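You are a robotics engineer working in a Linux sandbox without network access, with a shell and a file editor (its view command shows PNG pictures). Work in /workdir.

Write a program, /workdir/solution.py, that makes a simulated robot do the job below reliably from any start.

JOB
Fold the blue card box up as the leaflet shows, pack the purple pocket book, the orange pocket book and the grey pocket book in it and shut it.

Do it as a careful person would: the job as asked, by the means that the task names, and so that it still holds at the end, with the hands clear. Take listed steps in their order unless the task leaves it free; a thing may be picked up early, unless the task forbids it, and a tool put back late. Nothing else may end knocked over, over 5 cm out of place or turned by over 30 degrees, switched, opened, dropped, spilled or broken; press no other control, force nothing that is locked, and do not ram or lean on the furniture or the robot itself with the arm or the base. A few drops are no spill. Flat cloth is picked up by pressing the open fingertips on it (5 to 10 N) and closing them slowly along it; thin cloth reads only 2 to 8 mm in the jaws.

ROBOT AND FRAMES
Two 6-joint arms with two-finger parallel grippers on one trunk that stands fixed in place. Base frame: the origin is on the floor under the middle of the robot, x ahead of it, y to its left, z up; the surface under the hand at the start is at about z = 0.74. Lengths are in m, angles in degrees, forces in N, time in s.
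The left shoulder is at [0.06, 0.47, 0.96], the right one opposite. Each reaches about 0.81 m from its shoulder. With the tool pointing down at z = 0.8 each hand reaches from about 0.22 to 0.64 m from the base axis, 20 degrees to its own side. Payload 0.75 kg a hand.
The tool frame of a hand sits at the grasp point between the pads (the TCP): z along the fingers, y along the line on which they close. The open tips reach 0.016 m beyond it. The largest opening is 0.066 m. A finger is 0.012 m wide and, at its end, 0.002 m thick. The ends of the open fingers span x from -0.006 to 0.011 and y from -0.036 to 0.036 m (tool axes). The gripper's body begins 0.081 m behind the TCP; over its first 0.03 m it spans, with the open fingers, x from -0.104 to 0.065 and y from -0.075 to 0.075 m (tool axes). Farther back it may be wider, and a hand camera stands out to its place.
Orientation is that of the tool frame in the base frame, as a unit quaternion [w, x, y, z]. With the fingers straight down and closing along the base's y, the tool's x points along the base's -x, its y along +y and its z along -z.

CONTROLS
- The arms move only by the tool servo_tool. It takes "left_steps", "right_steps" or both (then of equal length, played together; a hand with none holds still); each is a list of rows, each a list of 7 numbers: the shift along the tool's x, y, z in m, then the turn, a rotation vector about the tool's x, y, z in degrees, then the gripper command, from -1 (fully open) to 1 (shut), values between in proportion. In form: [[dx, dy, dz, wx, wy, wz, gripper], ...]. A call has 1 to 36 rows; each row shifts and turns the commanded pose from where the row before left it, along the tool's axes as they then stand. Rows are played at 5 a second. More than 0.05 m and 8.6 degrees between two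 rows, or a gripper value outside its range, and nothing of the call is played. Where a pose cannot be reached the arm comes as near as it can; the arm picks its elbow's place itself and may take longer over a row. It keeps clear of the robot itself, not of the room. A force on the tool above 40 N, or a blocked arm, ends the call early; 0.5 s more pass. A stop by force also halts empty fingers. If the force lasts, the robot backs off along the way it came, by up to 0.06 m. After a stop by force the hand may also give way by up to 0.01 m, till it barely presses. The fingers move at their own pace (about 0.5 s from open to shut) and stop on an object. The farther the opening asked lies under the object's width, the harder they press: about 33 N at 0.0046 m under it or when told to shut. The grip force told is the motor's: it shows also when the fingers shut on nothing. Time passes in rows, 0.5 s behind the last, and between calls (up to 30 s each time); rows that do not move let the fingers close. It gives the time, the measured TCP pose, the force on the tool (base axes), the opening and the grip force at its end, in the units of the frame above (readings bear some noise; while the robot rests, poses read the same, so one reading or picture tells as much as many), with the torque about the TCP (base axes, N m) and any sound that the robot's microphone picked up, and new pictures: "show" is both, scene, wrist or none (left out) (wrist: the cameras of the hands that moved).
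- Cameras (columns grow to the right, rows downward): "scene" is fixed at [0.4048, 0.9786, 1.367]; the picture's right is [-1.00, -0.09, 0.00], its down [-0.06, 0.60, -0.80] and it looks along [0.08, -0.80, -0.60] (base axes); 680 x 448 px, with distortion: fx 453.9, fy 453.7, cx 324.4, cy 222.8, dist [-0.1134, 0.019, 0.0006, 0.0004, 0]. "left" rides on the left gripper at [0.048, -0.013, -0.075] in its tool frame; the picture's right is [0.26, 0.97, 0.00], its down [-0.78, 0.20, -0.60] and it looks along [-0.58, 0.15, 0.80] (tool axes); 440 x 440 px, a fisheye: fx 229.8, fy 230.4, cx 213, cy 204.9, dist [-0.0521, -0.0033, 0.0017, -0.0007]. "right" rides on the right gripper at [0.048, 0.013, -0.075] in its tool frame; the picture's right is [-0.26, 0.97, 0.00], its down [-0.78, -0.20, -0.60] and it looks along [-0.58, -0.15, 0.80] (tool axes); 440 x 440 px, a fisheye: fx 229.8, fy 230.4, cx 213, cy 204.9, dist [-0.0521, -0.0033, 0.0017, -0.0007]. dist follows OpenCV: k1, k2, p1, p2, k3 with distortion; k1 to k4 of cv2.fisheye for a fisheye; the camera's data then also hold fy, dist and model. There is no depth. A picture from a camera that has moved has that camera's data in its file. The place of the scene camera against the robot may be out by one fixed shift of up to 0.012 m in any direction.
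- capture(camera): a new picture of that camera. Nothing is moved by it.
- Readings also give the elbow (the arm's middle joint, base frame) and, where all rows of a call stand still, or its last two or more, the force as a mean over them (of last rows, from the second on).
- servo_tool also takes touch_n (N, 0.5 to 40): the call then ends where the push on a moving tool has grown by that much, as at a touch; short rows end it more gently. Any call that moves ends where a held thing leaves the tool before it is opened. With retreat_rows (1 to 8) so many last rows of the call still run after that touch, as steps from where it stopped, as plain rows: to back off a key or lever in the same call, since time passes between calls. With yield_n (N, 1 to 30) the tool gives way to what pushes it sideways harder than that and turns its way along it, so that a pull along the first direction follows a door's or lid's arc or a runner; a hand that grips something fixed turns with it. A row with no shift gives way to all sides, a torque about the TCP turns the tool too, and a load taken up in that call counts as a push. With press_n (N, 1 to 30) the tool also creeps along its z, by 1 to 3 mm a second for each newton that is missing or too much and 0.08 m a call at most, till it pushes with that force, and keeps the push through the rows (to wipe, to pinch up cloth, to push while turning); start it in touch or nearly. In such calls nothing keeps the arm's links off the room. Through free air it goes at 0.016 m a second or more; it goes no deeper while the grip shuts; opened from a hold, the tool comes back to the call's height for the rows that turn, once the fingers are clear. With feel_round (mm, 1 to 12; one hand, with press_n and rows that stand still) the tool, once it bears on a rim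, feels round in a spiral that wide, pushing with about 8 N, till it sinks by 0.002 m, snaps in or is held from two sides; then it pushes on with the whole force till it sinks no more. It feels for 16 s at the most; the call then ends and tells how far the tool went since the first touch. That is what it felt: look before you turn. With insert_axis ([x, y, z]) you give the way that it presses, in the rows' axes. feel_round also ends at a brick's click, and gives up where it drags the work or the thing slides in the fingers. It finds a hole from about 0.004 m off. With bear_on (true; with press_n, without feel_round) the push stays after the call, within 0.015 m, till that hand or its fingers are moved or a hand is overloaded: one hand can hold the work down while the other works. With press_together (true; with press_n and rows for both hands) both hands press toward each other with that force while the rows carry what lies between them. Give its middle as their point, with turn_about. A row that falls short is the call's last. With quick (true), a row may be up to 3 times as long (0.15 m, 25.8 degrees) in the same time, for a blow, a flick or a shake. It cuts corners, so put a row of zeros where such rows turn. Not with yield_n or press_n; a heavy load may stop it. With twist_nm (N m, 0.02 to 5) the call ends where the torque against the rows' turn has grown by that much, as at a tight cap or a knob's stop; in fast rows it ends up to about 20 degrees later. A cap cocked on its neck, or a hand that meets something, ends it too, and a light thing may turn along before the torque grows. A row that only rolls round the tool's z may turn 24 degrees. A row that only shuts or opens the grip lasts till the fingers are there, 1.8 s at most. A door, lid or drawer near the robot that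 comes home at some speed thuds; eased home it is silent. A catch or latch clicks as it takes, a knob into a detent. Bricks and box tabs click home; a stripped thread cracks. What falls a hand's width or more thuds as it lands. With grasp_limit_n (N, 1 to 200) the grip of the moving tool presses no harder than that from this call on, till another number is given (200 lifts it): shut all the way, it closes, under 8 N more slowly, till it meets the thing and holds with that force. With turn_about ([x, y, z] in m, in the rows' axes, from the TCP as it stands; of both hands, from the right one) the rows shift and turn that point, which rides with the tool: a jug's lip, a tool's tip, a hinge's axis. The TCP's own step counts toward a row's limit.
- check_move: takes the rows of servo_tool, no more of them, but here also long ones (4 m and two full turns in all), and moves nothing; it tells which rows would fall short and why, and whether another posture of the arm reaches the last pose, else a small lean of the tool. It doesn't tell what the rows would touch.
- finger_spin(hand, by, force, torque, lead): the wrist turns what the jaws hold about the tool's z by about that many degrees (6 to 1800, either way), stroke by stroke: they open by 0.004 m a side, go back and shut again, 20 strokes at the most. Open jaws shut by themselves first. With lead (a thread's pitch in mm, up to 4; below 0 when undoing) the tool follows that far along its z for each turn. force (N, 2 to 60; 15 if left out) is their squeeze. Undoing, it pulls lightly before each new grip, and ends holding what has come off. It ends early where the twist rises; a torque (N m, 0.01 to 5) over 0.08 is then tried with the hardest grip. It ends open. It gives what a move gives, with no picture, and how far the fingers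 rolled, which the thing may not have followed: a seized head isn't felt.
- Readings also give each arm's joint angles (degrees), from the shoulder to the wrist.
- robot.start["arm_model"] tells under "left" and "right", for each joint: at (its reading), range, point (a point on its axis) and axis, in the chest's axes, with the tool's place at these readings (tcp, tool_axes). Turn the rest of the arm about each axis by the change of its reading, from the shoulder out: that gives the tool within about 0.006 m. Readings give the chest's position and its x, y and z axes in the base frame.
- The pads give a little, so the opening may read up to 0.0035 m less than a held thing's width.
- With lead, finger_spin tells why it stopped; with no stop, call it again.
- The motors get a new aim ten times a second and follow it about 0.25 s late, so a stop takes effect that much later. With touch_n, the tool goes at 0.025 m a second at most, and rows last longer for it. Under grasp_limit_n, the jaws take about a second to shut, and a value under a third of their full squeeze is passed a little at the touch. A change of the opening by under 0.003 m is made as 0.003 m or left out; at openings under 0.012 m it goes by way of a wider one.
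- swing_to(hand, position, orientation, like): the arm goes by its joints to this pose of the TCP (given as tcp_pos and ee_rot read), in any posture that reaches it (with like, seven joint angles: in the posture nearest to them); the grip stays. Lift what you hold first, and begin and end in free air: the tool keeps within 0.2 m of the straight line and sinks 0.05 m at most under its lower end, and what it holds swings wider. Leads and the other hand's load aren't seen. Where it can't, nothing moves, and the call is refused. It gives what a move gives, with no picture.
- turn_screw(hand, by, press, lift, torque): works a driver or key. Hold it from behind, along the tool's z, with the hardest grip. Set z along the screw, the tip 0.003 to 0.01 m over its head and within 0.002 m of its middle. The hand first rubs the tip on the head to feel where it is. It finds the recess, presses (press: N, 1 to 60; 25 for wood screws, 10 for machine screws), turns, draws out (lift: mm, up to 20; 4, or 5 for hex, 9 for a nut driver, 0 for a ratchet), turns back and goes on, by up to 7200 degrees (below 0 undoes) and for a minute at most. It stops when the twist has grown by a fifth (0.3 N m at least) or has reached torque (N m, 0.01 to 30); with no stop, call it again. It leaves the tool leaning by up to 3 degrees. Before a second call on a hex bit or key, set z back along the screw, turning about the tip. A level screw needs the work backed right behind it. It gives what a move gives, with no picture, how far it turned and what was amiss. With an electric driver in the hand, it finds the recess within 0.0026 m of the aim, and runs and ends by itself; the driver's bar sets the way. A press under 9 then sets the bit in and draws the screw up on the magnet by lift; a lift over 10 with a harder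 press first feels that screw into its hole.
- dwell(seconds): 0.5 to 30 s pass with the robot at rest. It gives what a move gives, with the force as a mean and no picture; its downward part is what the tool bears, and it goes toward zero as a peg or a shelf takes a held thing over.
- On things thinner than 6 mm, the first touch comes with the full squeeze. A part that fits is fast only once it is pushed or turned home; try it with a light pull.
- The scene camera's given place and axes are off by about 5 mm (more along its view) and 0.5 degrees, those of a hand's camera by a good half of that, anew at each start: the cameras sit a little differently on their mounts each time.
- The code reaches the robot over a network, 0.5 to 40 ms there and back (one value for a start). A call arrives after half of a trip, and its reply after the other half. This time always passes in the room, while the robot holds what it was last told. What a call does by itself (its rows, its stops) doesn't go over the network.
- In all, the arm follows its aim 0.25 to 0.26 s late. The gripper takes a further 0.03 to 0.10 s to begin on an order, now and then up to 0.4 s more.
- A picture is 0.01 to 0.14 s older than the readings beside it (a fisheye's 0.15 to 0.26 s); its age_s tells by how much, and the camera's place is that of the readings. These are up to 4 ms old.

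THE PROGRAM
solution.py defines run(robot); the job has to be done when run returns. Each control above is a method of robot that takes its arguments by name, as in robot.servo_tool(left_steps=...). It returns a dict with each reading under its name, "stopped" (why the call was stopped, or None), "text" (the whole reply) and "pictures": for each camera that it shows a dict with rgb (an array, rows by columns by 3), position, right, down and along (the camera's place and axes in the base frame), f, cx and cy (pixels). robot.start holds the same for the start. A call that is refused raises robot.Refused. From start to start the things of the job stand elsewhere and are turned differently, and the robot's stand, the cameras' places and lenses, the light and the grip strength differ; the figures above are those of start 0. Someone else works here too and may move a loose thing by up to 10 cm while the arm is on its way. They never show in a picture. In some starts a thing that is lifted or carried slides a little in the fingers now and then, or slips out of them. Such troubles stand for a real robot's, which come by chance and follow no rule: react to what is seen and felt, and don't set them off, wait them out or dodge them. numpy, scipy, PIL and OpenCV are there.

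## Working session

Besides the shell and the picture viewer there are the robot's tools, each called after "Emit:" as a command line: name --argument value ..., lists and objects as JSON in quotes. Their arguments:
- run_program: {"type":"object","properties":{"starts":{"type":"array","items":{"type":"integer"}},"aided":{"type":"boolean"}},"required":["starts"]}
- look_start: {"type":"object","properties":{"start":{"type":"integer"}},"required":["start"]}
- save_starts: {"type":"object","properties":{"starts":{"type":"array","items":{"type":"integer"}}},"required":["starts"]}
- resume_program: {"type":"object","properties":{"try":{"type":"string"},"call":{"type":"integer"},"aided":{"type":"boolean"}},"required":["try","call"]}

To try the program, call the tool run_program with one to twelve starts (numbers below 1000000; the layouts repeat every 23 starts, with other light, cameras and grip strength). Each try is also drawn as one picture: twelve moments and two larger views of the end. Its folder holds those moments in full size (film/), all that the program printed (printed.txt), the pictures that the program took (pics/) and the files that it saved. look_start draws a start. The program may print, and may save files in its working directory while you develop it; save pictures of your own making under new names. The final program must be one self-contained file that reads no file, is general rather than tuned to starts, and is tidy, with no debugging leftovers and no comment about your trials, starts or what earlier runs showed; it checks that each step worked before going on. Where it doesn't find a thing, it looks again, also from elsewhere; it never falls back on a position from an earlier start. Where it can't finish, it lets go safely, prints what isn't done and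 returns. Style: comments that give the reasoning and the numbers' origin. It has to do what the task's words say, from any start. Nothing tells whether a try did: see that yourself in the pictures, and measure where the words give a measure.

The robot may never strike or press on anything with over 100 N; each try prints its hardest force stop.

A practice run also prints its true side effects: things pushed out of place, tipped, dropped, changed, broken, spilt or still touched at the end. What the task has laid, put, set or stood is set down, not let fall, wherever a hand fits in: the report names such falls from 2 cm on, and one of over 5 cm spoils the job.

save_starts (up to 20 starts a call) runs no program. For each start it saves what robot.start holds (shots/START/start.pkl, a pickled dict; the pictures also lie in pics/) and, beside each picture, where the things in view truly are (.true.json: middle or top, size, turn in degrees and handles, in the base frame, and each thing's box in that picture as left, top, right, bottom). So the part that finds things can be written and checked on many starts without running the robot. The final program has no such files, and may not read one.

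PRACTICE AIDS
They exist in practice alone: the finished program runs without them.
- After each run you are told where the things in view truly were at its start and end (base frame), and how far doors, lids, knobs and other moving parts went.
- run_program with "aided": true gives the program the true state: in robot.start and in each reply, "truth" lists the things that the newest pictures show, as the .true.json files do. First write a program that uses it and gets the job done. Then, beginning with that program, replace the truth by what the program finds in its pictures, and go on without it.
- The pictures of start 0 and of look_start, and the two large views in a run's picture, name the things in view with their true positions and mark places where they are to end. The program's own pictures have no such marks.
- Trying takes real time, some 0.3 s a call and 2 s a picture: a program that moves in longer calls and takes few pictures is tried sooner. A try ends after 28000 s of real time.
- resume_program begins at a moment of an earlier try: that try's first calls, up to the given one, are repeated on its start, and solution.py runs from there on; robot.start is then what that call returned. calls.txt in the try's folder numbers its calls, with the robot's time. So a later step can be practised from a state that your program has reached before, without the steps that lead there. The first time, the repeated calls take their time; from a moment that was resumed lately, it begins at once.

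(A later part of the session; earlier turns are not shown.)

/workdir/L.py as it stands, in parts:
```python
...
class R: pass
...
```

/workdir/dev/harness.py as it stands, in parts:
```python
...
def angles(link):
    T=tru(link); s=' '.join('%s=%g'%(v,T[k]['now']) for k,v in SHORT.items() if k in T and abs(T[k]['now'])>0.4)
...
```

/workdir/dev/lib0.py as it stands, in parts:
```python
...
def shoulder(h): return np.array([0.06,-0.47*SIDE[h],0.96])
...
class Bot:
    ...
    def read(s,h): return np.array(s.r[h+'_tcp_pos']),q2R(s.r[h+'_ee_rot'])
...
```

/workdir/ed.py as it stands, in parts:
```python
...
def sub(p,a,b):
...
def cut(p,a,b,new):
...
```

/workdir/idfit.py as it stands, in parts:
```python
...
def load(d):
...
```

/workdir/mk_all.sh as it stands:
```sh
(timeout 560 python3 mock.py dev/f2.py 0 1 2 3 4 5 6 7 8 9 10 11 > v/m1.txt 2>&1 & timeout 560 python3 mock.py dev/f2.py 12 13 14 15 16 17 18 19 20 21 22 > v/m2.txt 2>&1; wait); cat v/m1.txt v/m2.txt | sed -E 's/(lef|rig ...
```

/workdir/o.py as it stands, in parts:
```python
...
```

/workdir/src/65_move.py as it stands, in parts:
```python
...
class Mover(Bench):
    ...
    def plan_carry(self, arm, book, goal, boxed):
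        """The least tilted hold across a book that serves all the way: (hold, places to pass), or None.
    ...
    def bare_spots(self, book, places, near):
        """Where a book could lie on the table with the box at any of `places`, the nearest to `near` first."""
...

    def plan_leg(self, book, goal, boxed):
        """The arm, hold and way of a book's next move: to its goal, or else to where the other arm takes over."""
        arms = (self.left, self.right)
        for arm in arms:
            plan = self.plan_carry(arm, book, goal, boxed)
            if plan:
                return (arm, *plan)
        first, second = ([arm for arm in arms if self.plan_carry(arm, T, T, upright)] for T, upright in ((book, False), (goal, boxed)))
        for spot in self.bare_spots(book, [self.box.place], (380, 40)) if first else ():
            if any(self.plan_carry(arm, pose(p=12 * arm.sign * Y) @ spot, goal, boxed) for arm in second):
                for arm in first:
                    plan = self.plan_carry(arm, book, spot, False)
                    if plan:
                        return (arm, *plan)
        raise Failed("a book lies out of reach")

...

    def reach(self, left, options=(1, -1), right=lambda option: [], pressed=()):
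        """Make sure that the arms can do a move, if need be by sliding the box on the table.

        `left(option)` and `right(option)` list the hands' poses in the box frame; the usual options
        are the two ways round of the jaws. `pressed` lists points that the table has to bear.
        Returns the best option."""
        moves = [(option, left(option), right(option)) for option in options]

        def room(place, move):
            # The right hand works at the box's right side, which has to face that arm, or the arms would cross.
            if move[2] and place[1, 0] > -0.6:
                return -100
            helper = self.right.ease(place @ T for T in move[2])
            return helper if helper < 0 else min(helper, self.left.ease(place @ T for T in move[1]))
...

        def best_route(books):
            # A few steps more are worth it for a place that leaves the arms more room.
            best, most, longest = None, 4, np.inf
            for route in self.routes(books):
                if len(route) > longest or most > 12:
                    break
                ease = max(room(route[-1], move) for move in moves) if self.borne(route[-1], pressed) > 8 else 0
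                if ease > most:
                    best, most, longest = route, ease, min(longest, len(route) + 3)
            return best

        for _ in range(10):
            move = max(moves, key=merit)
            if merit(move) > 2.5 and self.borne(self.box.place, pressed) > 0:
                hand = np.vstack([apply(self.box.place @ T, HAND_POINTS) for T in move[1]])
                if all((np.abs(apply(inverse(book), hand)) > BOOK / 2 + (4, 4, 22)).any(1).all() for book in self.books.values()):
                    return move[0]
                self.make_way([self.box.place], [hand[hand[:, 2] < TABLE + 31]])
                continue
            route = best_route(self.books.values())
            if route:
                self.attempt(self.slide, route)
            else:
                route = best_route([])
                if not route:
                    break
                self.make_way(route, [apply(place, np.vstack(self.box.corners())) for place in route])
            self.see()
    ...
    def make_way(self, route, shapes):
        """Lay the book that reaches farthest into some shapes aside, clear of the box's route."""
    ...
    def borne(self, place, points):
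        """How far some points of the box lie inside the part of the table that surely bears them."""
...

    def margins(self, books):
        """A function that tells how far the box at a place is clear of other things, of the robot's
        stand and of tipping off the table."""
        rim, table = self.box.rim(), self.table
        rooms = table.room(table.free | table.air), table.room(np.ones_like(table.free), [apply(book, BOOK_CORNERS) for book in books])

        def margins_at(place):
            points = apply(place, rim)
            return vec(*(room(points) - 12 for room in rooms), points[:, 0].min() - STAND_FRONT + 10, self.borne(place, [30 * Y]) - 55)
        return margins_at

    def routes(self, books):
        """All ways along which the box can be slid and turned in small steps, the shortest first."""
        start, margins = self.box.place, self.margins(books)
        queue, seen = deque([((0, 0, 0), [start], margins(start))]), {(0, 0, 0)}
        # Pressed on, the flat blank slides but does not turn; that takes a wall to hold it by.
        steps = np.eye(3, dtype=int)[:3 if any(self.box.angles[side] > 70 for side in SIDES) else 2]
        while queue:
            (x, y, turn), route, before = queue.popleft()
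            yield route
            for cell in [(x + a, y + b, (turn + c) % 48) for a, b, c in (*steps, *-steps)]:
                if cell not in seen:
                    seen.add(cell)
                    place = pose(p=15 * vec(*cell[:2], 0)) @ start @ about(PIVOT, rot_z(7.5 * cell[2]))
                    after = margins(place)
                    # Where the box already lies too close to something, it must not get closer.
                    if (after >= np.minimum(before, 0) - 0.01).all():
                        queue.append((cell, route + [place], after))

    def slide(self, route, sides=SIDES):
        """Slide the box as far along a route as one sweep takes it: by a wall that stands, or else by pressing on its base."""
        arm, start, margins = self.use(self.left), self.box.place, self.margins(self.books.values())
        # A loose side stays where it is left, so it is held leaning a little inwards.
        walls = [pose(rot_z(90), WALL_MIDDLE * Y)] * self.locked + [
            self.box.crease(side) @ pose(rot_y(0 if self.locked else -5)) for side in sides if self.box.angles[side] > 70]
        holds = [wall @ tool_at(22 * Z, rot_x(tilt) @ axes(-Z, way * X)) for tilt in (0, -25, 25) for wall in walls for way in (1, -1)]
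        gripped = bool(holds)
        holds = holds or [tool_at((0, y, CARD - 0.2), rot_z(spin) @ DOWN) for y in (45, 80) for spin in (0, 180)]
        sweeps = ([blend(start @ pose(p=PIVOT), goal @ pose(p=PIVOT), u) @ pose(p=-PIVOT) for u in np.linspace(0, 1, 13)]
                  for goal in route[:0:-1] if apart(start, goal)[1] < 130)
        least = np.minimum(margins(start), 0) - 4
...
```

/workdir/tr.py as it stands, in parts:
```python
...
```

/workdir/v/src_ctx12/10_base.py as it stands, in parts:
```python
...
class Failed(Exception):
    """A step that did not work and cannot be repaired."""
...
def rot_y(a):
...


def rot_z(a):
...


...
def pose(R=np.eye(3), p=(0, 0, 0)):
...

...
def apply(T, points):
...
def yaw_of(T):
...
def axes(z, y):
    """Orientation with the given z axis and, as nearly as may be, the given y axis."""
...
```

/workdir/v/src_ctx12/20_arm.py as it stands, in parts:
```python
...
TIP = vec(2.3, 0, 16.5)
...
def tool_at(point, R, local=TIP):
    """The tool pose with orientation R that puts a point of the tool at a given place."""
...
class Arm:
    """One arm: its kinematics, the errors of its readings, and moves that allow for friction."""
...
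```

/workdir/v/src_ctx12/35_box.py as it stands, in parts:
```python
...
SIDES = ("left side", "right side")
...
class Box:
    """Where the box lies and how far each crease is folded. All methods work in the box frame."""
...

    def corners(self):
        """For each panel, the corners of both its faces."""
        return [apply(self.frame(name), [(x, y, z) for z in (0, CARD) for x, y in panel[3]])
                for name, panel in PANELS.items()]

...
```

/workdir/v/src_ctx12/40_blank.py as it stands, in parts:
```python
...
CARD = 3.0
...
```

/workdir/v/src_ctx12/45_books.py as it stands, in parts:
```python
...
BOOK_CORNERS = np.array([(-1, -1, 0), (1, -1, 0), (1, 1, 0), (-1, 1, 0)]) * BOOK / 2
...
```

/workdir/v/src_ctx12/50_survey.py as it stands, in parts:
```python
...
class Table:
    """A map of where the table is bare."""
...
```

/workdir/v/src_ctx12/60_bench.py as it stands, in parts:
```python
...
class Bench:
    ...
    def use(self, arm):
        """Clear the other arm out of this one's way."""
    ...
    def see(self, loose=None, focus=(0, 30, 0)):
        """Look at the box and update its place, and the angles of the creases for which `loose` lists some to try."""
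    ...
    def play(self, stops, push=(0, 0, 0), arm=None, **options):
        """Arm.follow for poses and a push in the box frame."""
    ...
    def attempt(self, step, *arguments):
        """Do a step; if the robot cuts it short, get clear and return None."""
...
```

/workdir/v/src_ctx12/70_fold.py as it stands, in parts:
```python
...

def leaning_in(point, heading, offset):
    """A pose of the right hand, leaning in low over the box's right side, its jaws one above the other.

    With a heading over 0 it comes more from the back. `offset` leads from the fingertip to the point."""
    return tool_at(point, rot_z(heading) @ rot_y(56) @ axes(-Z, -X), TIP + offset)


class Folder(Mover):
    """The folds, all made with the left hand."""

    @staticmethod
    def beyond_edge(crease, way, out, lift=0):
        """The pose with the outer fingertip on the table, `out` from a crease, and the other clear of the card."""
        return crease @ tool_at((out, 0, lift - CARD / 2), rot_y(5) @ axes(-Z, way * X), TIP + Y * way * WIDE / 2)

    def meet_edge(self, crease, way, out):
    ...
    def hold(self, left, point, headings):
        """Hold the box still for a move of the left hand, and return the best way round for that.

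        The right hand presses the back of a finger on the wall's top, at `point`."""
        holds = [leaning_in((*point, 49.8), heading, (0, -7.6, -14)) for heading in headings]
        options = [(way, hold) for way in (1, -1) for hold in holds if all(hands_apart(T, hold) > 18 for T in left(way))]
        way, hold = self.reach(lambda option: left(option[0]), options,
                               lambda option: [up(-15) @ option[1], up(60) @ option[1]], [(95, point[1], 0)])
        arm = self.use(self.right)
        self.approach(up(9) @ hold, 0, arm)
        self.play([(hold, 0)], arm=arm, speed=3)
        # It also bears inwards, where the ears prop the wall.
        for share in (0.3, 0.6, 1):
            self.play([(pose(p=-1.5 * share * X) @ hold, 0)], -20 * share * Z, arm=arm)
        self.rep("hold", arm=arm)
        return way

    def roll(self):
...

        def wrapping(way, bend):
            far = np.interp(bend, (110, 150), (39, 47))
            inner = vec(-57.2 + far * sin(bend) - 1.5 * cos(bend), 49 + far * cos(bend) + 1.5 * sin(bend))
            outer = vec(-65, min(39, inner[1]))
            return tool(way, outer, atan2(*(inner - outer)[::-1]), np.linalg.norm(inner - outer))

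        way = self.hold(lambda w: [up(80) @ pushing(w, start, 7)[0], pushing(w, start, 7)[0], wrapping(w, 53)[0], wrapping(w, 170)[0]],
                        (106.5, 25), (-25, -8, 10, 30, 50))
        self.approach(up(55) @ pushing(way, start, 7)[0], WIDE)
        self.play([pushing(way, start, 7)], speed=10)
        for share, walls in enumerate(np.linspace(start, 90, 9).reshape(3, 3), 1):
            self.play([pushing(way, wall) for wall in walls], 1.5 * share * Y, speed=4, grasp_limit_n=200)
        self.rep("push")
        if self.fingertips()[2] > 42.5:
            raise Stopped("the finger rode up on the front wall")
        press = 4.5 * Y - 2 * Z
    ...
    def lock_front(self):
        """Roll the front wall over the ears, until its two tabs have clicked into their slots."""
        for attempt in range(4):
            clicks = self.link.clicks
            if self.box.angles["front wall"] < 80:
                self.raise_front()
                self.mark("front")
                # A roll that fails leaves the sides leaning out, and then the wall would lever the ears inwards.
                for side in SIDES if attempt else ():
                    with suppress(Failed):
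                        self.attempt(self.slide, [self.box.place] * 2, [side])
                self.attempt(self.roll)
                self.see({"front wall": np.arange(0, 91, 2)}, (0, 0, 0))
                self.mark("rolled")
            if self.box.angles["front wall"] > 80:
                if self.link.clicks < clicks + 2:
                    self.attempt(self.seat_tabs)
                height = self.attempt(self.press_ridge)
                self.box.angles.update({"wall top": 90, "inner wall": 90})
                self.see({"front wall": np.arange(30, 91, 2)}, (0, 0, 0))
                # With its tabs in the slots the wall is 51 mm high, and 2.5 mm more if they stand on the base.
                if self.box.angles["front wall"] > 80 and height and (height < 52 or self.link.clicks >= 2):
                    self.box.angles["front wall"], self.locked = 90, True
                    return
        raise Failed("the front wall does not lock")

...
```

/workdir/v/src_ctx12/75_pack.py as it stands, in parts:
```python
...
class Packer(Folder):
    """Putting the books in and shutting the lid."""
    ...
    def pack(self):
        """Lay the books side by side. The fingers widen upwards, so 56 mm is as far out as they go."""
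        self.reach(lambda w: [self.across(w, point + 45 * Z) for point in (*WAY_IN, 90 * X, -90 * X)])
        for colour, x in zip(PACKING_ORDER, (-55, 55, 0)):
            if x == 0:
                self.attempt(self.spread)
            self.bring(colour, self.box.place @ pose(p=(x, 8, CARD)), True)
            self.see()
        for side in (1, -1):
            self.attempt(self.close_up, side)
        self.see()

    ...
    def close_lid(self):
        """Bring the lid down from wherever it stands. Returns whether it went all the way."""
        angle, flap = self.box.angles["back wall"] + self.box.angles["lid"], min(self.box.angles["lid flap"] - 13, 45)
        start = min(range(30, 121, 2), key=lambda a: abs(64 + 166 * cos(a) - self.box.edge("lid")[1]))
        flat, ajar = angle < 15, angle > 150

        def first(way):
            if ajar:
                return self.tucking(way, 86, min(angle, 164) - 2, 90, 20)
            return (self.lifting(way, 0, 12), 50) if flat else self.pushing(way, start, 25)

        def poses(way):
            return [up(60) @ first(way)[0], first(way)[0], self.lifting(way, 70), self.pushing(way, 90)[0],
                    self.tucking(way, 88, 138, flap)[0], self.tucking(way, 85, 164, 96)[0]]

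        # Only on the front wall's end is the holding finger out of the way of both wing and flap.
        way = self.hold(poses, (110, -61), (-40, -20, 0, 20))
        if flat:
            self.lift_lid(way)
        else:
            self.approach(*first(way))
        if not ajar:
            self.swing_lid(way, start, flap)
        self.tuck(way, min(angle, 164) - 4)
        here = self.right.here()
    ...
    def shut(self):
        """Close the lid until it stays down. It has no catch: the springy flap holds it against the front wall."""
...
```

```bash
cd /workdir && cat tm.py; cat L.py | cut -c1-200; sed -n 1,38p dev/harness.py | cut -c1-260; cat mk.py
```

```text
exec(open('L.py').read()); import sys
ims=[]
for g in sys.argv[1:]:
    d=glob.glob('runs/'+g)[0]; t=Table.__new__(Table); t.__dict__.update(pickle.load(open(d+'/table.pkl','rb'))); i=int(d.split('start')[-1])
    im=np.zeros(t.free.shape+(3,),np.uint8); im[t.air>0]=(60,60,110); im[t.free>0]=(200,190,160)
    pl=lambda p,c:cv2.polylines(im,[((np.array(p)[:,:2]-t.LOW)/t.STEP).astype(np.int32)],True,c,1)
    pl(t.firm[:,0],(0,150,0)); S=pickle.load(open(d+'/states.pkl','rb'))['found']['extra']
    pl(apply(S['box']['place'],np.c_[OUTLINE,0*OUTLINE[:,0]]),(0,0,255))
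    for B in S['d']['books'].values(): pl(hull(apply(B,BOOK_CORNERS))[:,0],(255,0,0))
    ims.append(np.pad(im.transpose(1,0,2)[::-1,::-1],((2,2),(2,2),(0,0)),constant_values=255))
sheet(ims,2)
import glob
exec(''.join(open(f).read() for f in sorted(glob.glob('/workdir/src/*.py')))+open('/workdir/dev/harness.py').read())
import json
def last(): return sorted(glob.glob('/workdir/runs/*'))[-1]
def truth0(i):
    T={}
    for c in ['scene','left','right']:
        for t in json.load(open(f'/workdir/shots/{i}/pics/000_{c}.true.json'))['things']: T[t['name'].replace('blue card box','').strip() or 'box']=t
    return T
def start(i): return pickle.load(open(f'/workdir/shots/{i}/start.pkl','rb'))
class R: pass
def cams(d,lo=0):
    "all hand pictures of a run, placed as the program had them"
    i=int(d.split('start')[-1]); LOG=pickle.load(open(d+'/log.pkl','rb')); out=[]
    link=R(); link.reply={}
    for e in LOG:
        link.reply={**link.reply,**e['r']}
        for name in ('left','right'):
            if name in e['r'].get('pictures',{}) and e['n']>lo and e['control']=='servo_tool':
                arm=Arm.__new__(Arm); arm.__dict__.update(e['arms'][name]['all']); arm.link=link
                link.call=lambda *a,**k:e['r']; c=arm.look(); c.n=e['n']; c.name=name; c.truth=tru(link); out.append(c)
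    return out
def sheet(ims,cols,f='v/a.png',scale=1):
    h=max(i.shape[0] for i in ims); w=max(i.shape[1] for i in ims); rows=(len(ims)+cols-1)//cols
    S=np.zeros((h*rows,w*cols,3),np.uint8)
    for n,i in enumerate(ims): S[n//cols*h:n//cols*h+i.shape[0],n%cols*w:n%cols*w+i.shape[1]]=np.clip(i,0,255)
    cv2.imwrite(f,cv2.resize(S[...,::-1],None,fx=scale,fy=scale,interpolation=cv2.INTER_AREA))
# ---- dev harness
import pickle, traceback, base64, zlib, time
np.set_printoptions(precision=2,suppress=True,linewidth=170)
BENCH=[];LOG=[];OUT=[];STATES={}
def say(*a): OUT.append('#%d '%Link.n+' '.join(str(x) for x in a))
Link.n=0
_call=Link.call
def _logged(self,control,**kw):
    r=_call(self,control,**kw); Link.n+=1
    for l in r['text'].split('\n'):
        if re.search('sound|click|thud|heard|microph',l): say('SOUND',l[:120])
    LOG.append(dict(bench=BENCH[0].state() if BENCH else None,n=Link.n,control=control,kw=kw,r=r,arms={k:dict(off=a.offsets,mount=a.mount,cmd=a.command,all=pickle.loads(pickle.dumps({k:v for k,v in a.__dict__.items() if k!='link'}))) for k,a in getattr(self,'a
    return r
Link.call=_logged
_ai=Arm.__init__
def _arm_init(self,link,name):
    _ai(self,link,name); link.__dict__.setdefault('arms',{})[name]=self
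Arm.__init__=_arm_init
def tru(link):
    return {t['name'].replace('blue card box','').strip() or 'box':t for t in link.reply.get('truth',[])}
SHORT={'left side':'LS','right side':'RS','left front ear':'LFE','right front ear':'RFE','left back ear':'LBE','right back ear':'RBE','front wall':'FW','wall top':'WT','inner wall':'IW','back wall':'BW','lid':'LID','lid flap':'FL','left lid wing':'LW','right l
def angles(link):
    T=tru(link); s=' '.join('%s=%g'%(v,T[k]['now']) for k,v in SHORT.items() if k in T and abs(T[k]['now'])>0.4)
    b=T.get('box')
    return s+(' | box %s %g tilt %s'%(b['centre'],b['yaw'],b.get('tilt')) if b else ' | no box')
def checkpoint(name,link,**extra):
    STATES[name]=dict(n=Link.n,arms={k:{a:b for a,b in v.__dict__.items() if a!='link'} for k,v in link.arms.items()},extra=extra)
    STATES[name]=pickle.loads(pickle.dumps(STATES[name])); say('checkpoint',name)
def restore(robot):
    S=pickle.loads(zlib.decompress(base64.b64decode(RESUME))); link=Link(robot); Link.n=S['n']; link.arms={}
    for k,d in S['arms'].items():
        a=Arm.__new__(Arm); a.push=np.zeros(3); a.__dict__.update(d); a.link=link; link.arms[k]=a; a.__dict__.setdefault('sent',a.forward(a.command)); a.__dict__.setdefault('checks',20)
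    return link,S['extra']
def run(robot):
    try: main(robot)
    except Exception: say(traceback.format_exc()); print('EXC')
    if BENCH and BENCH[0].table: pickle.dump(dict(BENCH[0].table.__dict__),open('table.pkl','wb'))
    pickle.dump(LOG,open('log.pkl','wb')); pickle.dump(STATES,open('states.pkl','wb')); open('out.txt','w').write('\n'.join(OUT)+'\n')
import sys,glob,pickle,base64,zlib,os
# [UNTIL=x] mk.py experiment [run_dir checkpoint]
s=''.join(open(f).read() for f in sorted(glob.glob('src/*.py')))+open('dev/harness.py').read()+open('dev/hooks.py').read()
s+='UNTIL=%r\n'%os.environ.get('UNTIL')
if len(sys.argv)>2:
    d=glob.glob('runs/'+sys.argv[2]+'*')[0]
    if sys.argv[3].isdigit():
        e=[e for e in pickle.load(open(f'{d}/log.pkl','rb')) if e['n']==int(sys.argv[3])][0]
        S=dict(n=e['n'],arms={k:v['all'] for k,v in e['arms'].items()},extra=dict(**e['bench'],table=pickle.load(open(f'{d}/table.pkl','rb')))); sys.argv[3]=sys.argv[4]
    else: S=pickle.load(open(f'{d}/states.pkl','rb'))[sys.argv[3]]
    s+='FROM=%r\nRESUME=%r\n'%(sys.argv[3],base64.b64encode(zlib.compress(pickle.dumps(S)))); print('resume',d,'call',S['n'])
else: s+='RESUME=FROM=None\n'
open('solution.py','w').write(s+open(sys.argv[1]).read())
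```

```bash
cd /workdir && python3 tm.py 086_start12 086_start8 086_start19 086_start11; grep -h "slide" runs/086_start12/out.txt runs/086_start8/out.txt; sed -n '/^class Table/,$p' src/50_survey.py
```

```text
#281 slide [391.4  141.26] -49
#55 slide [459.4   66.89] 67
#162 slide [442.93  56.09] 52
#297 slide [460.74 125.62] 81
#397 slide [434.54  50.25] 146
#412 slide [379.67  59.42] -169
#460 slide [385.04  75.07] -177
#542 slide [345.64 112.86] -174
#612 slide [386.35  64.34] -120
#680 slide [370.76 133.67] -150
class Table:
    """A map of where the table is bare."""
    STEP, LOW, HIGH = 3.0, vec(100, -700), vec(900, 900)

    def __init__(self, cameras, blank, books):
        bare = seen = 0
        cells = np.stack(np.meshgrid(*(np.arange(a, b, self.STEP) for a, b in zip(self.LOW, self.HIGH))), -1)
        for camera in cameras:
            tint = camera.tint(camera.plan_view(on_table(0, 0, 0), self.LOW, self.HIGH, self.STEP))
            masks, eye = colour_masks(tint), camera.pose[:3, 3]
            steep = np.linalg.norm(cells - eye[:2], axis=-1) < 1.3 * (eye[2] - TABLE)
            # Dark planks look orange. Wooden things differ from the table only in being lighter or darker.
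            shade = np.clip(tint[..., 2] * 80 + 128, 0, 255).astype(np.uint8)
            odd = ~(masks["wood"] | masks["orange"]) | (cv2.absdiff(shade, cv2.medianBlur(shade, 21)) > 16)
            # Seams and knots in the wood are too thin to fill much of a 15 mm square.
            odd = cv2.blur(odd.astype(np.float32), (5, 5)) > 0.35
            valid = steep & (cv2.dilate(masks["none"].astype(np.uint8), np.ones((5, 5))) == 0)
            bare, seen = bare + (valid & ~odd), seen + valid
        _, things, sizes, _ = cv2.connectedComponentsWithStats((bare <= 0.5 * seen).astype(np.uint8))
        self.finish((things == 0) | (sizes[things, cv2.CC_STAT_AREA] < 30), blank, books)

    def finish(self, free, blank, books):
        self.free = free.astype(np.uint8)
        outline = apply(blank, np.c_[OUTLINE, np.zeros(len(OUTLINE))])
        lying = [outline] + [apply(book, BOOK_CORNERS) for book in books]
        for corners in lying:
            self.paint(self.free, corners, 1, 21)
        # The box may hang over the table's edges towards the robot and its left arm.
        self.air = np.zeros_like(self.free)
        self.paint(self.air, np.vstack([outline + (x, y, 0) for x in (0, -300) for y in (0, 300)]), 1, 21)
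        self.paint(self.air, np.vstack([np.vstack(lying) + (x, y, 0) for x, y in ((0, 0), (-300, 0), (-300, -300))]), 1, 0)
        _, parts = cv2.connectedComponents(cv2.erode(self.free, np.ones((21, 21))))
        column, row = ((blank[:2, 3] - self.LOW) / self.STEP).astype(int)
        top = parts == parts[row, column]
        self.air[cv2.morphologyEx(np.pad(top, 50).astype(np.uint8), cv2.MORPH_CLOSE, np.ones((45, 45)))[50:-50, 50:-50] > 0] = 0
        # A wooden floor can pass for the table, so that is trusted to bear a press no farther out than things lay on it.
        corners, cells = np.vstack(lying)[:, :2], np.argwhere(top)[:, ::-1] * self.STEP + self.LOW
        self.firm = hull(np.vstack([corners, cells[((cells > corners.min(0) + 15) & (cells < corners.max(0) - 15)).all(1)]]))

    def paint(self, image, points, value, margin):
        polygon = ((hull(points) - self.LOW) / self.STEP).astype(np.int32)
        cv2.fillConvexPoly(image, polygon, value)
        cv2.polylines(image, [polygon], True, value, int(2 * margin / self.STEP) + 1)

    def room(self, free, things=()):
        """A function that tells how far the nearest of some points is inside `free` and outside the things."""
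        free = free.copy()
        for corners in things:
            self.paint(free, corners, 0, 0)
        distance = np.clip(cv2.distanceTransform(free, cv2.DIST_L2, 5) - cv2.distanceTransform(1 - free, cv2.DIST_L2, 5), -99, 99) * self.STEP
        return lambda points: map_coordinates(distance, ((points[:, :2] - self.LOW) / self.STEP).T[::-1], order=0, mode="nearest").min()
```

View /workdir/v/a.png

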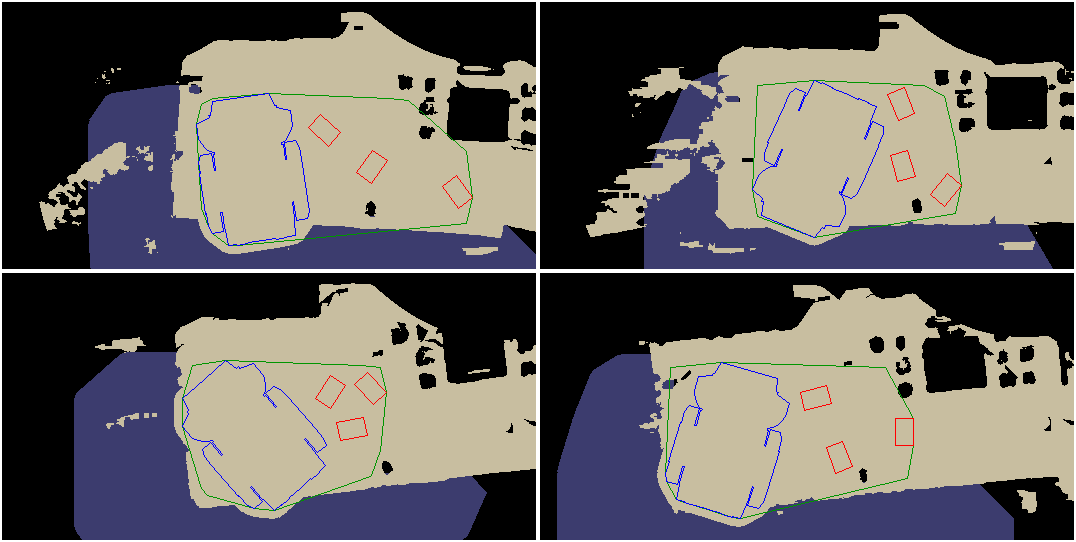

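```bash
cd /workdir && cat > rv.py <<'EOF'
exec(open('L.py').read()); import sys
def bench(run,n=None):
    d=glob.glob('runs/'+run)[0]; LOG=pickle.load(open(d+'/log.pkl','rb')); link=R(); link.reply={}
    for e in LOG:
        link.reply={**link.reply,**e['r']}
        if e['n']==n: break
    J=Packer.__new__(Packer); J.__dict__.update(e['bench']['d']); J.link=link; J.box=Box(**e['bench']['box'])
    for k in ('left','right'):
        a=Arm.__new__(Arm); a.__dict__.update(e['arms'][k]['all']); a.link=link; setattr(J,k,a)
    J.table=Table.__new__(Table); J.table.__dict__.update(pickle.load(open(d+'/table.pkl','rb')))
    return J
P=lambda T:(*T[:2,3].astype(int).tolist(),int(yaw_of(T)))
EOF
cat > /tmp/h3.py <<'EOF'
exec(open('rv.py').read())
J=bench('086_start12'); J.box=Box(**pickle.load(open('runs/086_start12/states.pkl','rb'))['front']['extra']['box'])
m=J.margins([]); print(P(J.box.place),m(J.box.place))
rs=list(J.routes([])); print(len(rs))
for r in rs[:8]: print(P(r[-1]),m(r[-1]))
J=bench('086_start8'); print(P(J.box.place),{k:P(v) for k,v in J.books.items()})
goal=J.box.place@pose(p=(-55,8,CARD)); book=J.books['purple']
print([bool(J.plan_carry(a,book,book,False)) for a in (J.left,J.right)],[bool(J.plan_carry(a,goal,goal,True)) for a in (J.left,J.right)])
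sp=list(J.bare_spots(book,[J.box.place],(380,40))); print(len(sp),[P(s) for s in sp[:12]])
EOF
python3 /tmp/h3.py; grep -A14 Traceback runs/086_start12/out.txt | grep File
```

```text
(414, 159, -50) [ -6.   285.   101.93  79.41]
5
(414, 159, -50) [ -6.   285.   101.93  79.41]
(414, 174, -50) [ -6.   285.   101.93  64.43]
(421, 151, -43) [ -5.41 285.   107.13  83.92]
(408, 182, -58) [ -6.   285.   100.16  59.46]
(428, 145, -35) [ -5.41 285.   115.68  87.9 ]
(371, 133, -150) {'purple': (595, -182, 112), 'grey': (337, -315, 51), 'orange': (460, -280, 90)}
[False, True] [True, False]
20 [(300, 240, 29), (300, 240, 119), (280, 240, 0), (380, -200, 59), (380, -200, 150), (360, -200, 29), (360, -200, 119), (480, -180, 119), (520, -160, 119), (520, 240, 29), (520, 240, 59), (520, 240, 119)]
  File "solution.py", line 2054, in run
  File "solution.py", line 2112, in main
  File "solution.py", line 1801, in lock_front
  File "solution.py", line 1209, in attempt
  File "solution.py", line 1700, in roll
```

```bash
cd /workdir && cat > /tmp/e.py <<'EOF'
from ed import *
cut(70,'def leaning_in','class Folder','''def leaning_in(point, heading):
    """A pose of the right hand, leaning in low over the box's right side, its jaws one above the other.

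    The back of the lower finger lies on the point, 17 mm from the tip, which is tilted up so that it cannot
    dig into the card. With a heading over 0 the hand comes more from the back."""
    return tool_at(point, rot_z(heading) @ rot_y(76) @ axes(-Z, -X), TIP + (0, -9.6, -17))


''')
sub(70,'leaning_in((*point, 49.8), heading, (0, -7.6, -14))','leaning_in(point, heading)')
sub(70,'''        # It also bears inwards, where the ears prop the wall.
        for share in (0.3, 0.6, 1):
            self.play([(pose(p=-1.5 * share * X) @ hold, 0)], -20 * share * Z, arm=arm)''','''        # It also bears inwards, where the ears prop the wall.
        for share in (0.3, 0.6, 1):
            self.play([(pose(p=-1.0 * share * X) @ hold, 0)], -19 * share * Z, arm=arm)''')
sub(70,'(106.5, 25), (-25','(106.5, 25, 49), (-25')
sub(75,'(110, -61), (-40, -20, 0, 20))','(106, -62, 50.5), (-15, 0, 15))')
sub(65,'right=lambda option: [], pressed=()):','right=lambda option: [], pressed=(), suits=lambda place: True):')
sub(65,'''that the table has to bear.
        Returns the best option."""''','''that the table has to bear, and `suits`
        is a further test of the box's place. Returns the best option."""''')
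sub(65,'''        def best_route(books):''','''        def best_route(books, slack):''')
sub(65,'''in self.routes(books):''','''in self.routes(self.margins(books, slack)):''')
sub(65,'''if self.borne(route[-1], pressed) > 8 else 0
                if ease > most:''','''if self.borne(route[-1], pressed) > 8 else 0
                if ease > most and suits(route[-1]):''')
sub(65,'''self.borne(self.box.place, pressed) > 0:''','''self.borne(self.box.place, pressed) > 0 and suits(self.box.place):''')
cut(65,'''            route = best_route(self.books.values())''','''            self.see()
        raise Failed("the box cannot''','''            # If there is no other way, books are moved, and then the box may brush what it should keep clear of.
            for slack, books in ((slack, books) for slack in (0, 20) for books in (self.books, {})):
                route = best_route(books, slack)
                if route:
                    break
            else:
                break
            if books is self.books:
                self.attempt(self.slide, route, slack)
            else:
                self.make_way(route, [apply(place, np.vstack(self.box.corners())) for place in route])
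''')
sub(65,'def margins(self, books):','def margins(self, books, slack):')
sub(65,'''[apply(book, BOOK_CORNERS) for book in books])

        def margins_at''','''[apply(book, BOOK_CORNERS) for book in books.values()])

        def margins_at''')
sub(65,'room(points) - 12 for','room(points) - 12 + slack for')
sub(65,'def routes(self, books):','def routes(self, margins):')
sub(65,'''        start, margins = self.box.place, self.margins(books)
        queue, seen = deque([((0, 0, 0), [start], margins(start))]), {(0, 0, 0)}''','''        start, first = self.box.place, margins(self.box.place)
        queue, seen = deque([((0, 0, 0), [start], first)]), {(0, 0, 0)}''')
sub(65,'''it must not get closer.
                    if (after >= np.minimum(before, 0) - 0.01).all():''','''it must hardly get closer.
                    if (after >= np.where(before < 0, first - 3.5, 0)).all():''')
sub(65,'def slide(self, route, sides=SIDES):','def slide(self, route, slack=0, sides=SIDES):')
sub(65,'''        arm, start, margins = self.use(self.left), self.box.place, self.margins(self.books.values())
''','''        if self.box.lid_angle() > 120:
            raise Failed("the box is out of reach, and its lid covers the walls")
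        arm, start, margins = self.use(self.left), self.box.place, self.margins(self.books, slack)
''')
sub(70,'[self.box.place] * 2, [side])','[self.box.place] * 2, 0, [side])')
sub(35,'''    def corners(self):''','''    def lid_angle(self):
        """0 with the lid flat on the table, 180 with the box shut."""
        return self.angles["back wall"] + self.angles["lid"]

    def corners(self):''')
s=open('src/75_pack.py').read().replace('self.box.angles["back wall"] + self.box.angles["lid"]','self.box.lid_angle()'); open('src/75_pack.py','w').write(s)
sub(65,'''    def plan_leg(self''','''    def leaves_room(self, place):
        """Whether the box at a place leaves a bare spot at which one arm can pass a book to the other."""
        things = [apply(book, BOOK_CORNERS) for book in self.books.values()] + [apply(place, np.vstack(self.box.corners()))]
        room = self.table.room(self.table.free, things)
        # The left hand has to stand upright there; the right one may lean.
        return any(room(spot[None]) > 66 for spot in np.mgrid[280:500:10, -100:200:10].reshape(2, -1).T
                   if np.hypot(*spot - self.left.shoulder[:2]) < 600 and np.hypot(*spot - self.right.shoulder[:2]) < 670)

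    def plan_leg(self''')
sub(75,'''90 * X, -90 * X)])''','''90 * X, -90 * X)], suits=self.leaves_room)''')
EOF
PYTHONPATH=. python3 /tmp/e.py; sh mk_all.sh; cut -c1-260 v/mock.txt | sed -E 's/ca[lr] //g'
```

```text
0 1310s c11 ear >418,172,-107 loc >432,228,-129 pac >357,288,-129 >388,341,-159 fla >342,208,-77 shu 
1 1273s c7 >429,359,-121 >418,322,-92 ear >358,202,-92 loc >358,232,-92 pac >313,247,-92 fla >330,198,-76 shu 
2 1156s c4 ear >367,214,-97 loc >367,259,-97 pac >352,304,-97 fla >337,224,-82 shu 
3 1156s c4 ear >381,220,-97 loc pac >291,220,-97 fla >338,191,-75 shu 
4 1256s c4 ear >405,139,-59 >381,181,-104 loc >394,207,-127 pac >364,297,-127 >335,257,-82 fla >335,227,-82 shu 
5 1240s c6 >377,385,-86 ear >414,357,-64 >363,225,-102 loc >363,240,-102 pac >303,240,-102 fla >333,210,-79 shu 
6 1315s c10 >381,384,-58 >402,376,-50 ear >387,186,-103 loc >389,240,-111 pac >314,255,-111 >310,226,-88 fla >328,192,-73 shu 
7 1231s c4 ear >398,139,-54 >387,189,-107 loc >395,222,-122 pac >320,252,-122 >309,205,-84 fla >329,171,-70 shu 
8 1349s c5 >470,107,66 >476,136,88 >476,181,88 >428,112,21 ear >371,114,-24 >357,184,-91 loc >312,199,-91 pac >270,189,-106 fla >331,141,-69 shu 
9 1235s c5 ear >392,177,-100 loc >408,212,-130 pac >348,272,-130 >380,339,-160 fla >332,207,-78 shu 
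10 1317s c9 >534,334,96 >523,317,58 ear >486,332,20 >385,174,-100 loc >396,217,-122 pac >366,307,-122 >412,340,-167 fla >341,220,-77 shu 
11 1294s c6 >366,339,-100 >369,301,-70 ear >394,284,-55 >366,189,-100 loc >366,249,-100 pac >321,264,-100 fla >337,205,-77 shu 
12 1251s c4 ear >394,107,-52 >364,143,-82 loc >373,205,-120 pac >313,250,-120 >303,228,-90 fla >336,193,-75 shu 
13 1208s c7 ear >373,214,-97 loc pac >313,244,-97 fla >333,161,-68 shu 
14 1274s c5 >426,275,51 ear >418,257,28 >358,237,-69 >368,191,-92 loc >368,251,-92 pac >338,281,-92 fla >340,201,-77 shu 
15 1217s c5 ear >411,308,-60 >372,236,-98 loc >412,263,-121 pac >352,293,-121 >344,236,-76 fla shu 
16 1327s c7 >432,289,-63 ear >380,202,-101 loc >380,247,-101 pac >320,262,-101 fla >335,202,-79 shu 
17 1297s c7 >423,416,-113 >417,377,-84 ear >388,187,-98 loc >388,262,-98 pac >343,292,-98 fla >342,227,-84 shu 
18 1275s c4 >420,313,-130 >403,277,-100 ear >417,258,-85 >357,193,-93 loc >357,238,-93 pac >312,253,-93 fla >344,203,-78 shu 
19 1293s c4 >369,168,-78 ear >396,141,-56 >384,167,-101 loc >390,230,-116 pac >345,290,-116 >339,243,-78 fla shu 
20 1220s c4 >418,252,-69 ear >353,221,-91 loc >353,236,-91 pac >323,266,-91 fla >338,226,-84 shu 
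21 1223s c8 >463,368,137 ear >369,180,-103 loc >369,240,-103 pac >324,270,-103 fla >338,226,-81 shu 
22 1290s c5 >398,175,-78 ear >416,166,-71 >398,175,-101 loc >415,209,-131 pac >340,269,-131 >382,309,-169 fla >326,181,-71 shu 
```

```bash
cd /workdir && cat fs.py | head -30; python3 fs.py 86 2>&1 | tail -30 | cut -c1-200; grep -hE "finger|arm was|missed|not in the" runs/086_start{0,8,12,19,21}/out.txt | cut -c1-150
```

```text
# fs.py glob: calls that fell short
exec(open('L.py').read()); import sys
for d in sorted(glob.glob('runs/'+sys.argv[1])):
  link=R(); link.reply={}; k=0
  for e in pickle.load(open(d+'/log.pkl','rb')):
    link.reply={**link.reply,**e['r']}
    if 'out of reach' in e['r']['text'] and k<3:
        k+=1; n='left' if 'left_steps' in e['kw'] else 'right'; arm=Arm.__new__(Arm); arm.__dict__.update(e['arms'][n]['all']); arm.link=link
        T=arm.forward(arm.command); h=apply(T,HAND_POINTS); j=np.argmin(np.maximum(h[:,0]-STAND_FRONT,h[:,2]-STAND_TOP))
        print(d[5:],e['n'],[l[:260] for l in e['r']['text'].split('\n') if 'reach' in l],'\n  cmd',arm.command.round(),'at',arm.reading().round(),'tcp',T[:3,3].round(),'worst',h[j].round(),HAND_POINTS[j],'off',arm.offsets.round(1))
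#379 the left arm was stopped in row 6 (left hand): the force on the tool passed its limit at 51 N (the readings are from after the stop); the command
#457 the left arm was stopped in row 6 (left hand): the force on the tool passed its limit at 40 N (the readings are from after the stop); the command
#502 the book is not in the jaws
#739 the left arm was stopped in row 4 (left hand): the held thing left the tool; the commanded pose is now the measured one
#798 the left arm was stopped in row 4 (left hand): the held thing left the tool; the commanded pose is now the measured one
#542 the left arm was stopped in row 5 (left hand): the force on the tool passed its limit at 56 N (the readings are from after the stop); the command
#828 the book is not in the jaws
```

```bash
cd /workdir && cat > sl.py <<'EOF'
# sl.py glob: flat strokes, ok (+) or slipped (-)
import sys,glob,re
for d in sorted(glob.glob('runs/'+sys.argv[1])):
    out=[]; L=open(d+'/out.txt').read().split('\n')
    for i,l in enumerate(L):
        m=re.match(r'#(\d+) ([a-z ]+) (-[\d.]+) o=([\d.]+) O=.*open ([\d.]+)',l)
        if m: out.append(''.join(w[0] for w in m[2].split())+('+' if float(m[5])>=57.5 else '-'+m[1]))
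    print(d[5:],*out)
EOF
python3 sl.py '086*'; python3 o.py 086_start0 308 | head -40 | sed -E 's/ (F|err) \[[^]]*\]/&/' | cut -c1-150
```

```text
086_start0 ls-68 ls+ rs+ wt+ llw+ rlw+ lf+
086_start11 ls-70 ls-88 ls-106 ls-129 ls-147 ls+ rs+ wt+ fw+ llw-933 llw+ rlw+ lf-1037 lf+
086_start12 ls+ rs-132 rs+ wt+ fw+
086_start19 ls-67 ls-137 rs-231 rs+ wt-431 wt+ wt-465 wt+ fw+ llw+ rlw+ lf+ lf+
086_start21 rs-71 rs+ ls-186 ls+ wt+ fw+ llw-768 llw+ rlw+ lf+
086_start8 rs-81 rs+ ls-190 ls+ wt-455 wt+ fw+
#308 see 0.99 170 err [2.6 1.3] -0.0 lfe+2 rfe+2 LS=92 RS=92 LFE=88 RFE=88 LBE=88 RBE=89 |[.445 .378] -45 
#308 left front ear 89
#317 met 0.1 [53.2 -1 -1.3] [-12.5 -1.4 4.3] o65.9 0.3 F [1 -4 2] |[.449 .383] -46 
#323 wall top -1.5 o=65.1 O=63.2 [47 -0.6 23.7] [-11.8 -0.6 1.5] o62.9 7.2 F [10 -9 29] WT=16 IW=15 
#324 wall top top 45 d=12 O=59.2 [29.3 -0.7 43] [-11.8 -0.7 2.4] o57.7 8.7 F [8 -10 28] WT=44 
#330 see 0.99 158 err [3.7 1.9] -0.2 rfe+2 wt-2 WT=21 IW=-1 |[.45 .383] -46 
#337 wall top top 45 d=10 O=52.6 [25.2 -1.4 37.6] [-10.7 -1.2 2.4] o50.3 4.2 F [7 -9 25] WT=64 IW=12 
#343 see 0.99 154 err [3.6 2] -0.2 rfe+2 WT=33 IW=1 
#349 wall top top 45 d=16 O=44.5 [7.8 -0.6 23.7] [-14.3 -0.7 2.4] o30.7 0.1 F [6 -6 15] WT=98 IW=11 
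#350 closed g=142 end=12.5 [-5.8 -0.5 9.8] [-13.9 -0.5 1.6] o11.5 0.0 F [9 -7 26] WT=127 IW=7 
#358 see 0.99 183 err [2.7 2] -0.2 rfe+2 WT=74 IW=2 |[.452 .384] -46 
#368 wall top top 35 d=36 O=28.1 [-2.1 -1.2 24] [-34.1 -1.2 1.8] o38.9 0.0 F [7 -8 23] WT=108 IW=4 |[.451 .383] -46 
#369 closed g=143 end=22.4 [-15.9 -1.1 14.3] [-33.7 -1.2 1.8] o21.8 0.1 F [7 -7 23] WT=138 IW=7 
#377 see 0.99 185 err [3.2 2] -0.1 rfe+2 WT=82 IW=2 |[.453 .384] -46 
#379 the left arm was stopped in row 6 (left hand): the force on the tool passed its limit at 51 N (the readings are from after the stop); the command
#385 see 0.99 185 err [2.9 2.4] -0.2 rfe+2 fw+7 wt-5 WT=77 |[.457 .385] -46 
#394 wall top top 35 d=36 O=28.1 [-1.1 -1.8 22.4] [-33.4 -2 0.1] o39.2 0.1 F [11 -10 20] WT=112 IW=4 |[.456 .383] -46 
#395 closed g=143 end=22.4 [-14.9 -0.8 11.7] [-31.5 -0.8 -0.1] o20.4 0.0 F [10 -6 23] WT=138 |[.457 .384] -46 
#403 see 0.98 190 err [2.6 1.9] -0.2 rfe+2 fw+7 wt-5 WT=83 IW=2 |[.461 .388] -46 
#410 wall top top 35 d=36 O=28.1 [-0.7 -1.4 23.4] [-33.7 -1.7 0.4] o40.3 0.0 F [12 -9 21] WT=112 IW=3 |[.459 .386] -46 
#411 closed g=148 end=20.4 [-18.2 -1.6 11.1] [-33.7 -1.6 0.2] o18.9 0.0 F [12 -9 21] WT=144 IW=6 
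#419 see 0.99 200 err [2.5 2.1] -0.2 rfe+2 fw+7 wt-5 WT=83 IW=2 |[.461 .388] -46 
#426 wall top top 35 d=36 O=28.1 [-0.6 -0.8 23.5] [-34 -0.7 0.3] o40.7 0.0 F [12 -7 22] WT=112 IW=3 |[.459 .386] -46 
#427 closed g=152 end=18.3 [-19 -0.6 9.6] [-32.3 -0.6 0.2] o16.3 0.0 F [12 -8 23] LFE=91 RFE=91 WT=148 IW=6 
#435 see 0.99 191 err [2.6 1.8] -0.4 rfe+2 fw+7 wt-5 LFE=88 RFE=88 WT=86 IW=2 |[.462 .389] -46 
#442 front wall top 45 d=5 O=48.9 [31 -0.6 36.9] [-4.2 -0.5 2] o49.6 3.9 F [10 -10 27] FW=47 WT=96 
#450 see 0.99 193 err [2.8 2.1] -0.2 rfe+2 rbe+2 fw+5 wt-6 FW=24 WT=87 |[.464 .39] -46 
#457 the left arm was stopped in row 6 (left hand): the force on the tool passed its limit at 40 N (the readings are from after the stop); the command
#463 see 0.99 190 err [2.7 1.9] -0.3 rfe+2 rbe+2 fw+5 wt-3 |[.47 .394] -46 
#470 front wall top 45 d=5 O=42.2 [27.1 -1.4 31.5] [-2.2 -0.9 2.3] o41.4 6.5 F [10 -10 26] LFE=89 RFE=89 FW=72 |[.469 .393] -46 
#478 see 0.99 193 err [2.6 2.3] -0.2 rfe+2 rbe+2 LFE=88 FW=38 |[.471 .396] -46 
#487 front wall top 45 d=5 O=35.7 [20.6 0.8 25.6] [-3.8 0.7 2] o34.0 5.4 F [10 -8 23] LFE=90 FW=86 WT=84 |[.472 .395] -45 
#495 see 0.99 191 err [2.7 2.4] -0.3 rbe+2 LFE=88 FW=47 WT=82 |[.473 .398] -46 
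#498 orange 0.62 [443 111] err [2 -2] -2
#502 carry left gap 0.0 h 40 1 tilt [0 -25]
#502 the book is not in the jaws
#508 orange 0.17 [455 103] err [102 34] -29
#510 orange 1.00 [355 67] err [2 -2] 0
#515 carry left gap 53.3 h 40 1 tilt [0 -25]
#527 orange 1.08 [281 -166] err [4 -3] -1
```

```bash
cd /workdir && python3 tr.py 086_start0 - 377-380 450-458 | cut -c1-170; python3 tr.py 086_start19 - 538-543 | cut -c1-170; python3 o.py 086_start19 525 | head -4 | cut -c1-150
```

```text
377 [  8.  -69.8 194.1] [  8.3  -3.9 193.9] o65.9 0.1 [ 1.  1. -4.] [ 0.14 -0.17 -0.01] [0, 82, 2] 0.742
378 [   3.6 -117.4   98.1] [  3.5 -51.7 103.5] o65.9 0.0 [ 1. -0.  3.] [-0.07  0.15  0.03] [0, 82, 2] 0.742
379 [   0.2 -123.    46.8] [  1.3 -57.4  52.3] o65.9 0.0 [ 2.  1. -4.] [ 0.07 -0.16 -0.02] [0, 77, 0] 0.742
380 [   0.1 -123.1   46.8] [  1.3 -57.4  52.3] o65.9 0.0 [ 2.  1. -5.] [ 0.09 -0.2  -0.04] [0, 77, 0] 0.742
450 [  8.6 -53.5 199.1] [ 10.1  12.4 198.9] o65.9 0.0 [ 1.  0. -3.] [ 0.12 -0.15  0.03] [24, 87, 1] 0.742
451 [   3.  -122.1  105.6] [  3.8 -56.2 105.4] o65.9 0.1 [0. 0. 2.] [-0.06  0.11  0.02] [24, 87, 1] 0.742
452 [   2.2 -122.9    6.9] [  2.6 -57.    6.8] o65.9 0.0 [1. 1. 2.] [-0.12  0.15  0.06] [24, 87, 1] 0.742
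453 [   1.8 -123.2    2.8] [  2.2 -57.3   2.5] o65.9 0.0 [-4. -2.  5.] [-0.07  0.18  0.02] [24, 87, 1] 0.742
454 [   2.7 -123.     2.5] [  3.  -57.1   2.5] o65.9 0.1 [-1. -1. 12.] [0.28 0.1  0.  ] [24, 87, 1] 0.742
455 [   1.9 -104.3    2.3] [  2.4 -59.2   2.2] o45.1 8.0 [-2. -2. 14.] [0.25 0.06 0.03] [24, 87, 1] 0.742
456 [   1.9 -104.4    2.3] [  2.5 -60.    2.3] o44.4 6.7 [-2. -3. 20.] [ 0.47  0.02 -0.03] [24, 87, 1] 0.742
457 [   1.8 -113.3    9.6] [  2.5 -60.9   2.6] o52.9 0.1 [-0. -0.  7.] [0.15 0.09 0.07] [23, 87, 1] 0.742
458 [   2.1 -124.5   10.7] [  3.7 -60.2   2.4] o64.8 0.0 [-0. -2.  6.] [ 0.11  0.17 -0.03] [23, 87, 1] 0.742
538 [  3.  -80.  193.5] [  3.  -14.  193.6] o66.0 0.1 [-5. -5. -1.] [ 0.   -0.11  0.03] [0, 81, 2] 0.742
539 [  3.  -80.  193.7] [  3.  -14.  193.8] o66.0 0.0 [-6. -4. -2.] [ 0.07 -0.15  0.04] [0, 81, 2] 0.742
540 [  3.  -80.  193.7] [  3.  -14.  193.8] o66.0 0.2 [-5. -4. -1.] [ 0.04 -0.13  0.02] [0, 81, 2] 0.742
541 [  -2.9 -127.4   95.8] [ -2.3 -61.6 101.2] o66.0 0.1 [1. 1. 1.] [-0.09  0.08  0.02] [0, 81, 2] 0.742
542 [  -1.9 -119.    53.8] [ -0.8 -53.3  60.3] o66.0 0.1 [1. 2. 3.] [-0.04  0.   -0.11] [0, 89, 2] 0.742
543 [  -1.9 -119.2   53.9] [ -0.8 -53.6  60.2] o66.0 0.0 [1. 2. 2.] [-0.03  0.01 -0.14] [0, 89, 2] 0.742
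#531 wall top top 35 d=36 O=28.1 [-0.9 -0.6 24] [-32.9 -0.7 1.6] o39.0 0.2 F [10 -8 22] LS=92 RS=92 LFE=87 RFE=88 LBE=87 RBE=89 WT=106 IW=5 |[.456 .20
#532 closed g=143 end=22.4 [-16.5 0.4 14] [-33.8 0.4 1.7] o21.3 0.0 F [12 -8 20] WT=137 IW=7 |[.457 .207] -75 
#540 see 0.99 208 err [-0.7 -8] -0.4 lfe+2 WT=81 IW=2 |[.46 .208] -75 
#542 the left arm was stopped in row 5 (left hand): the force on the tool passed its limit at 56 N (the readings are from after the stop); the command
```

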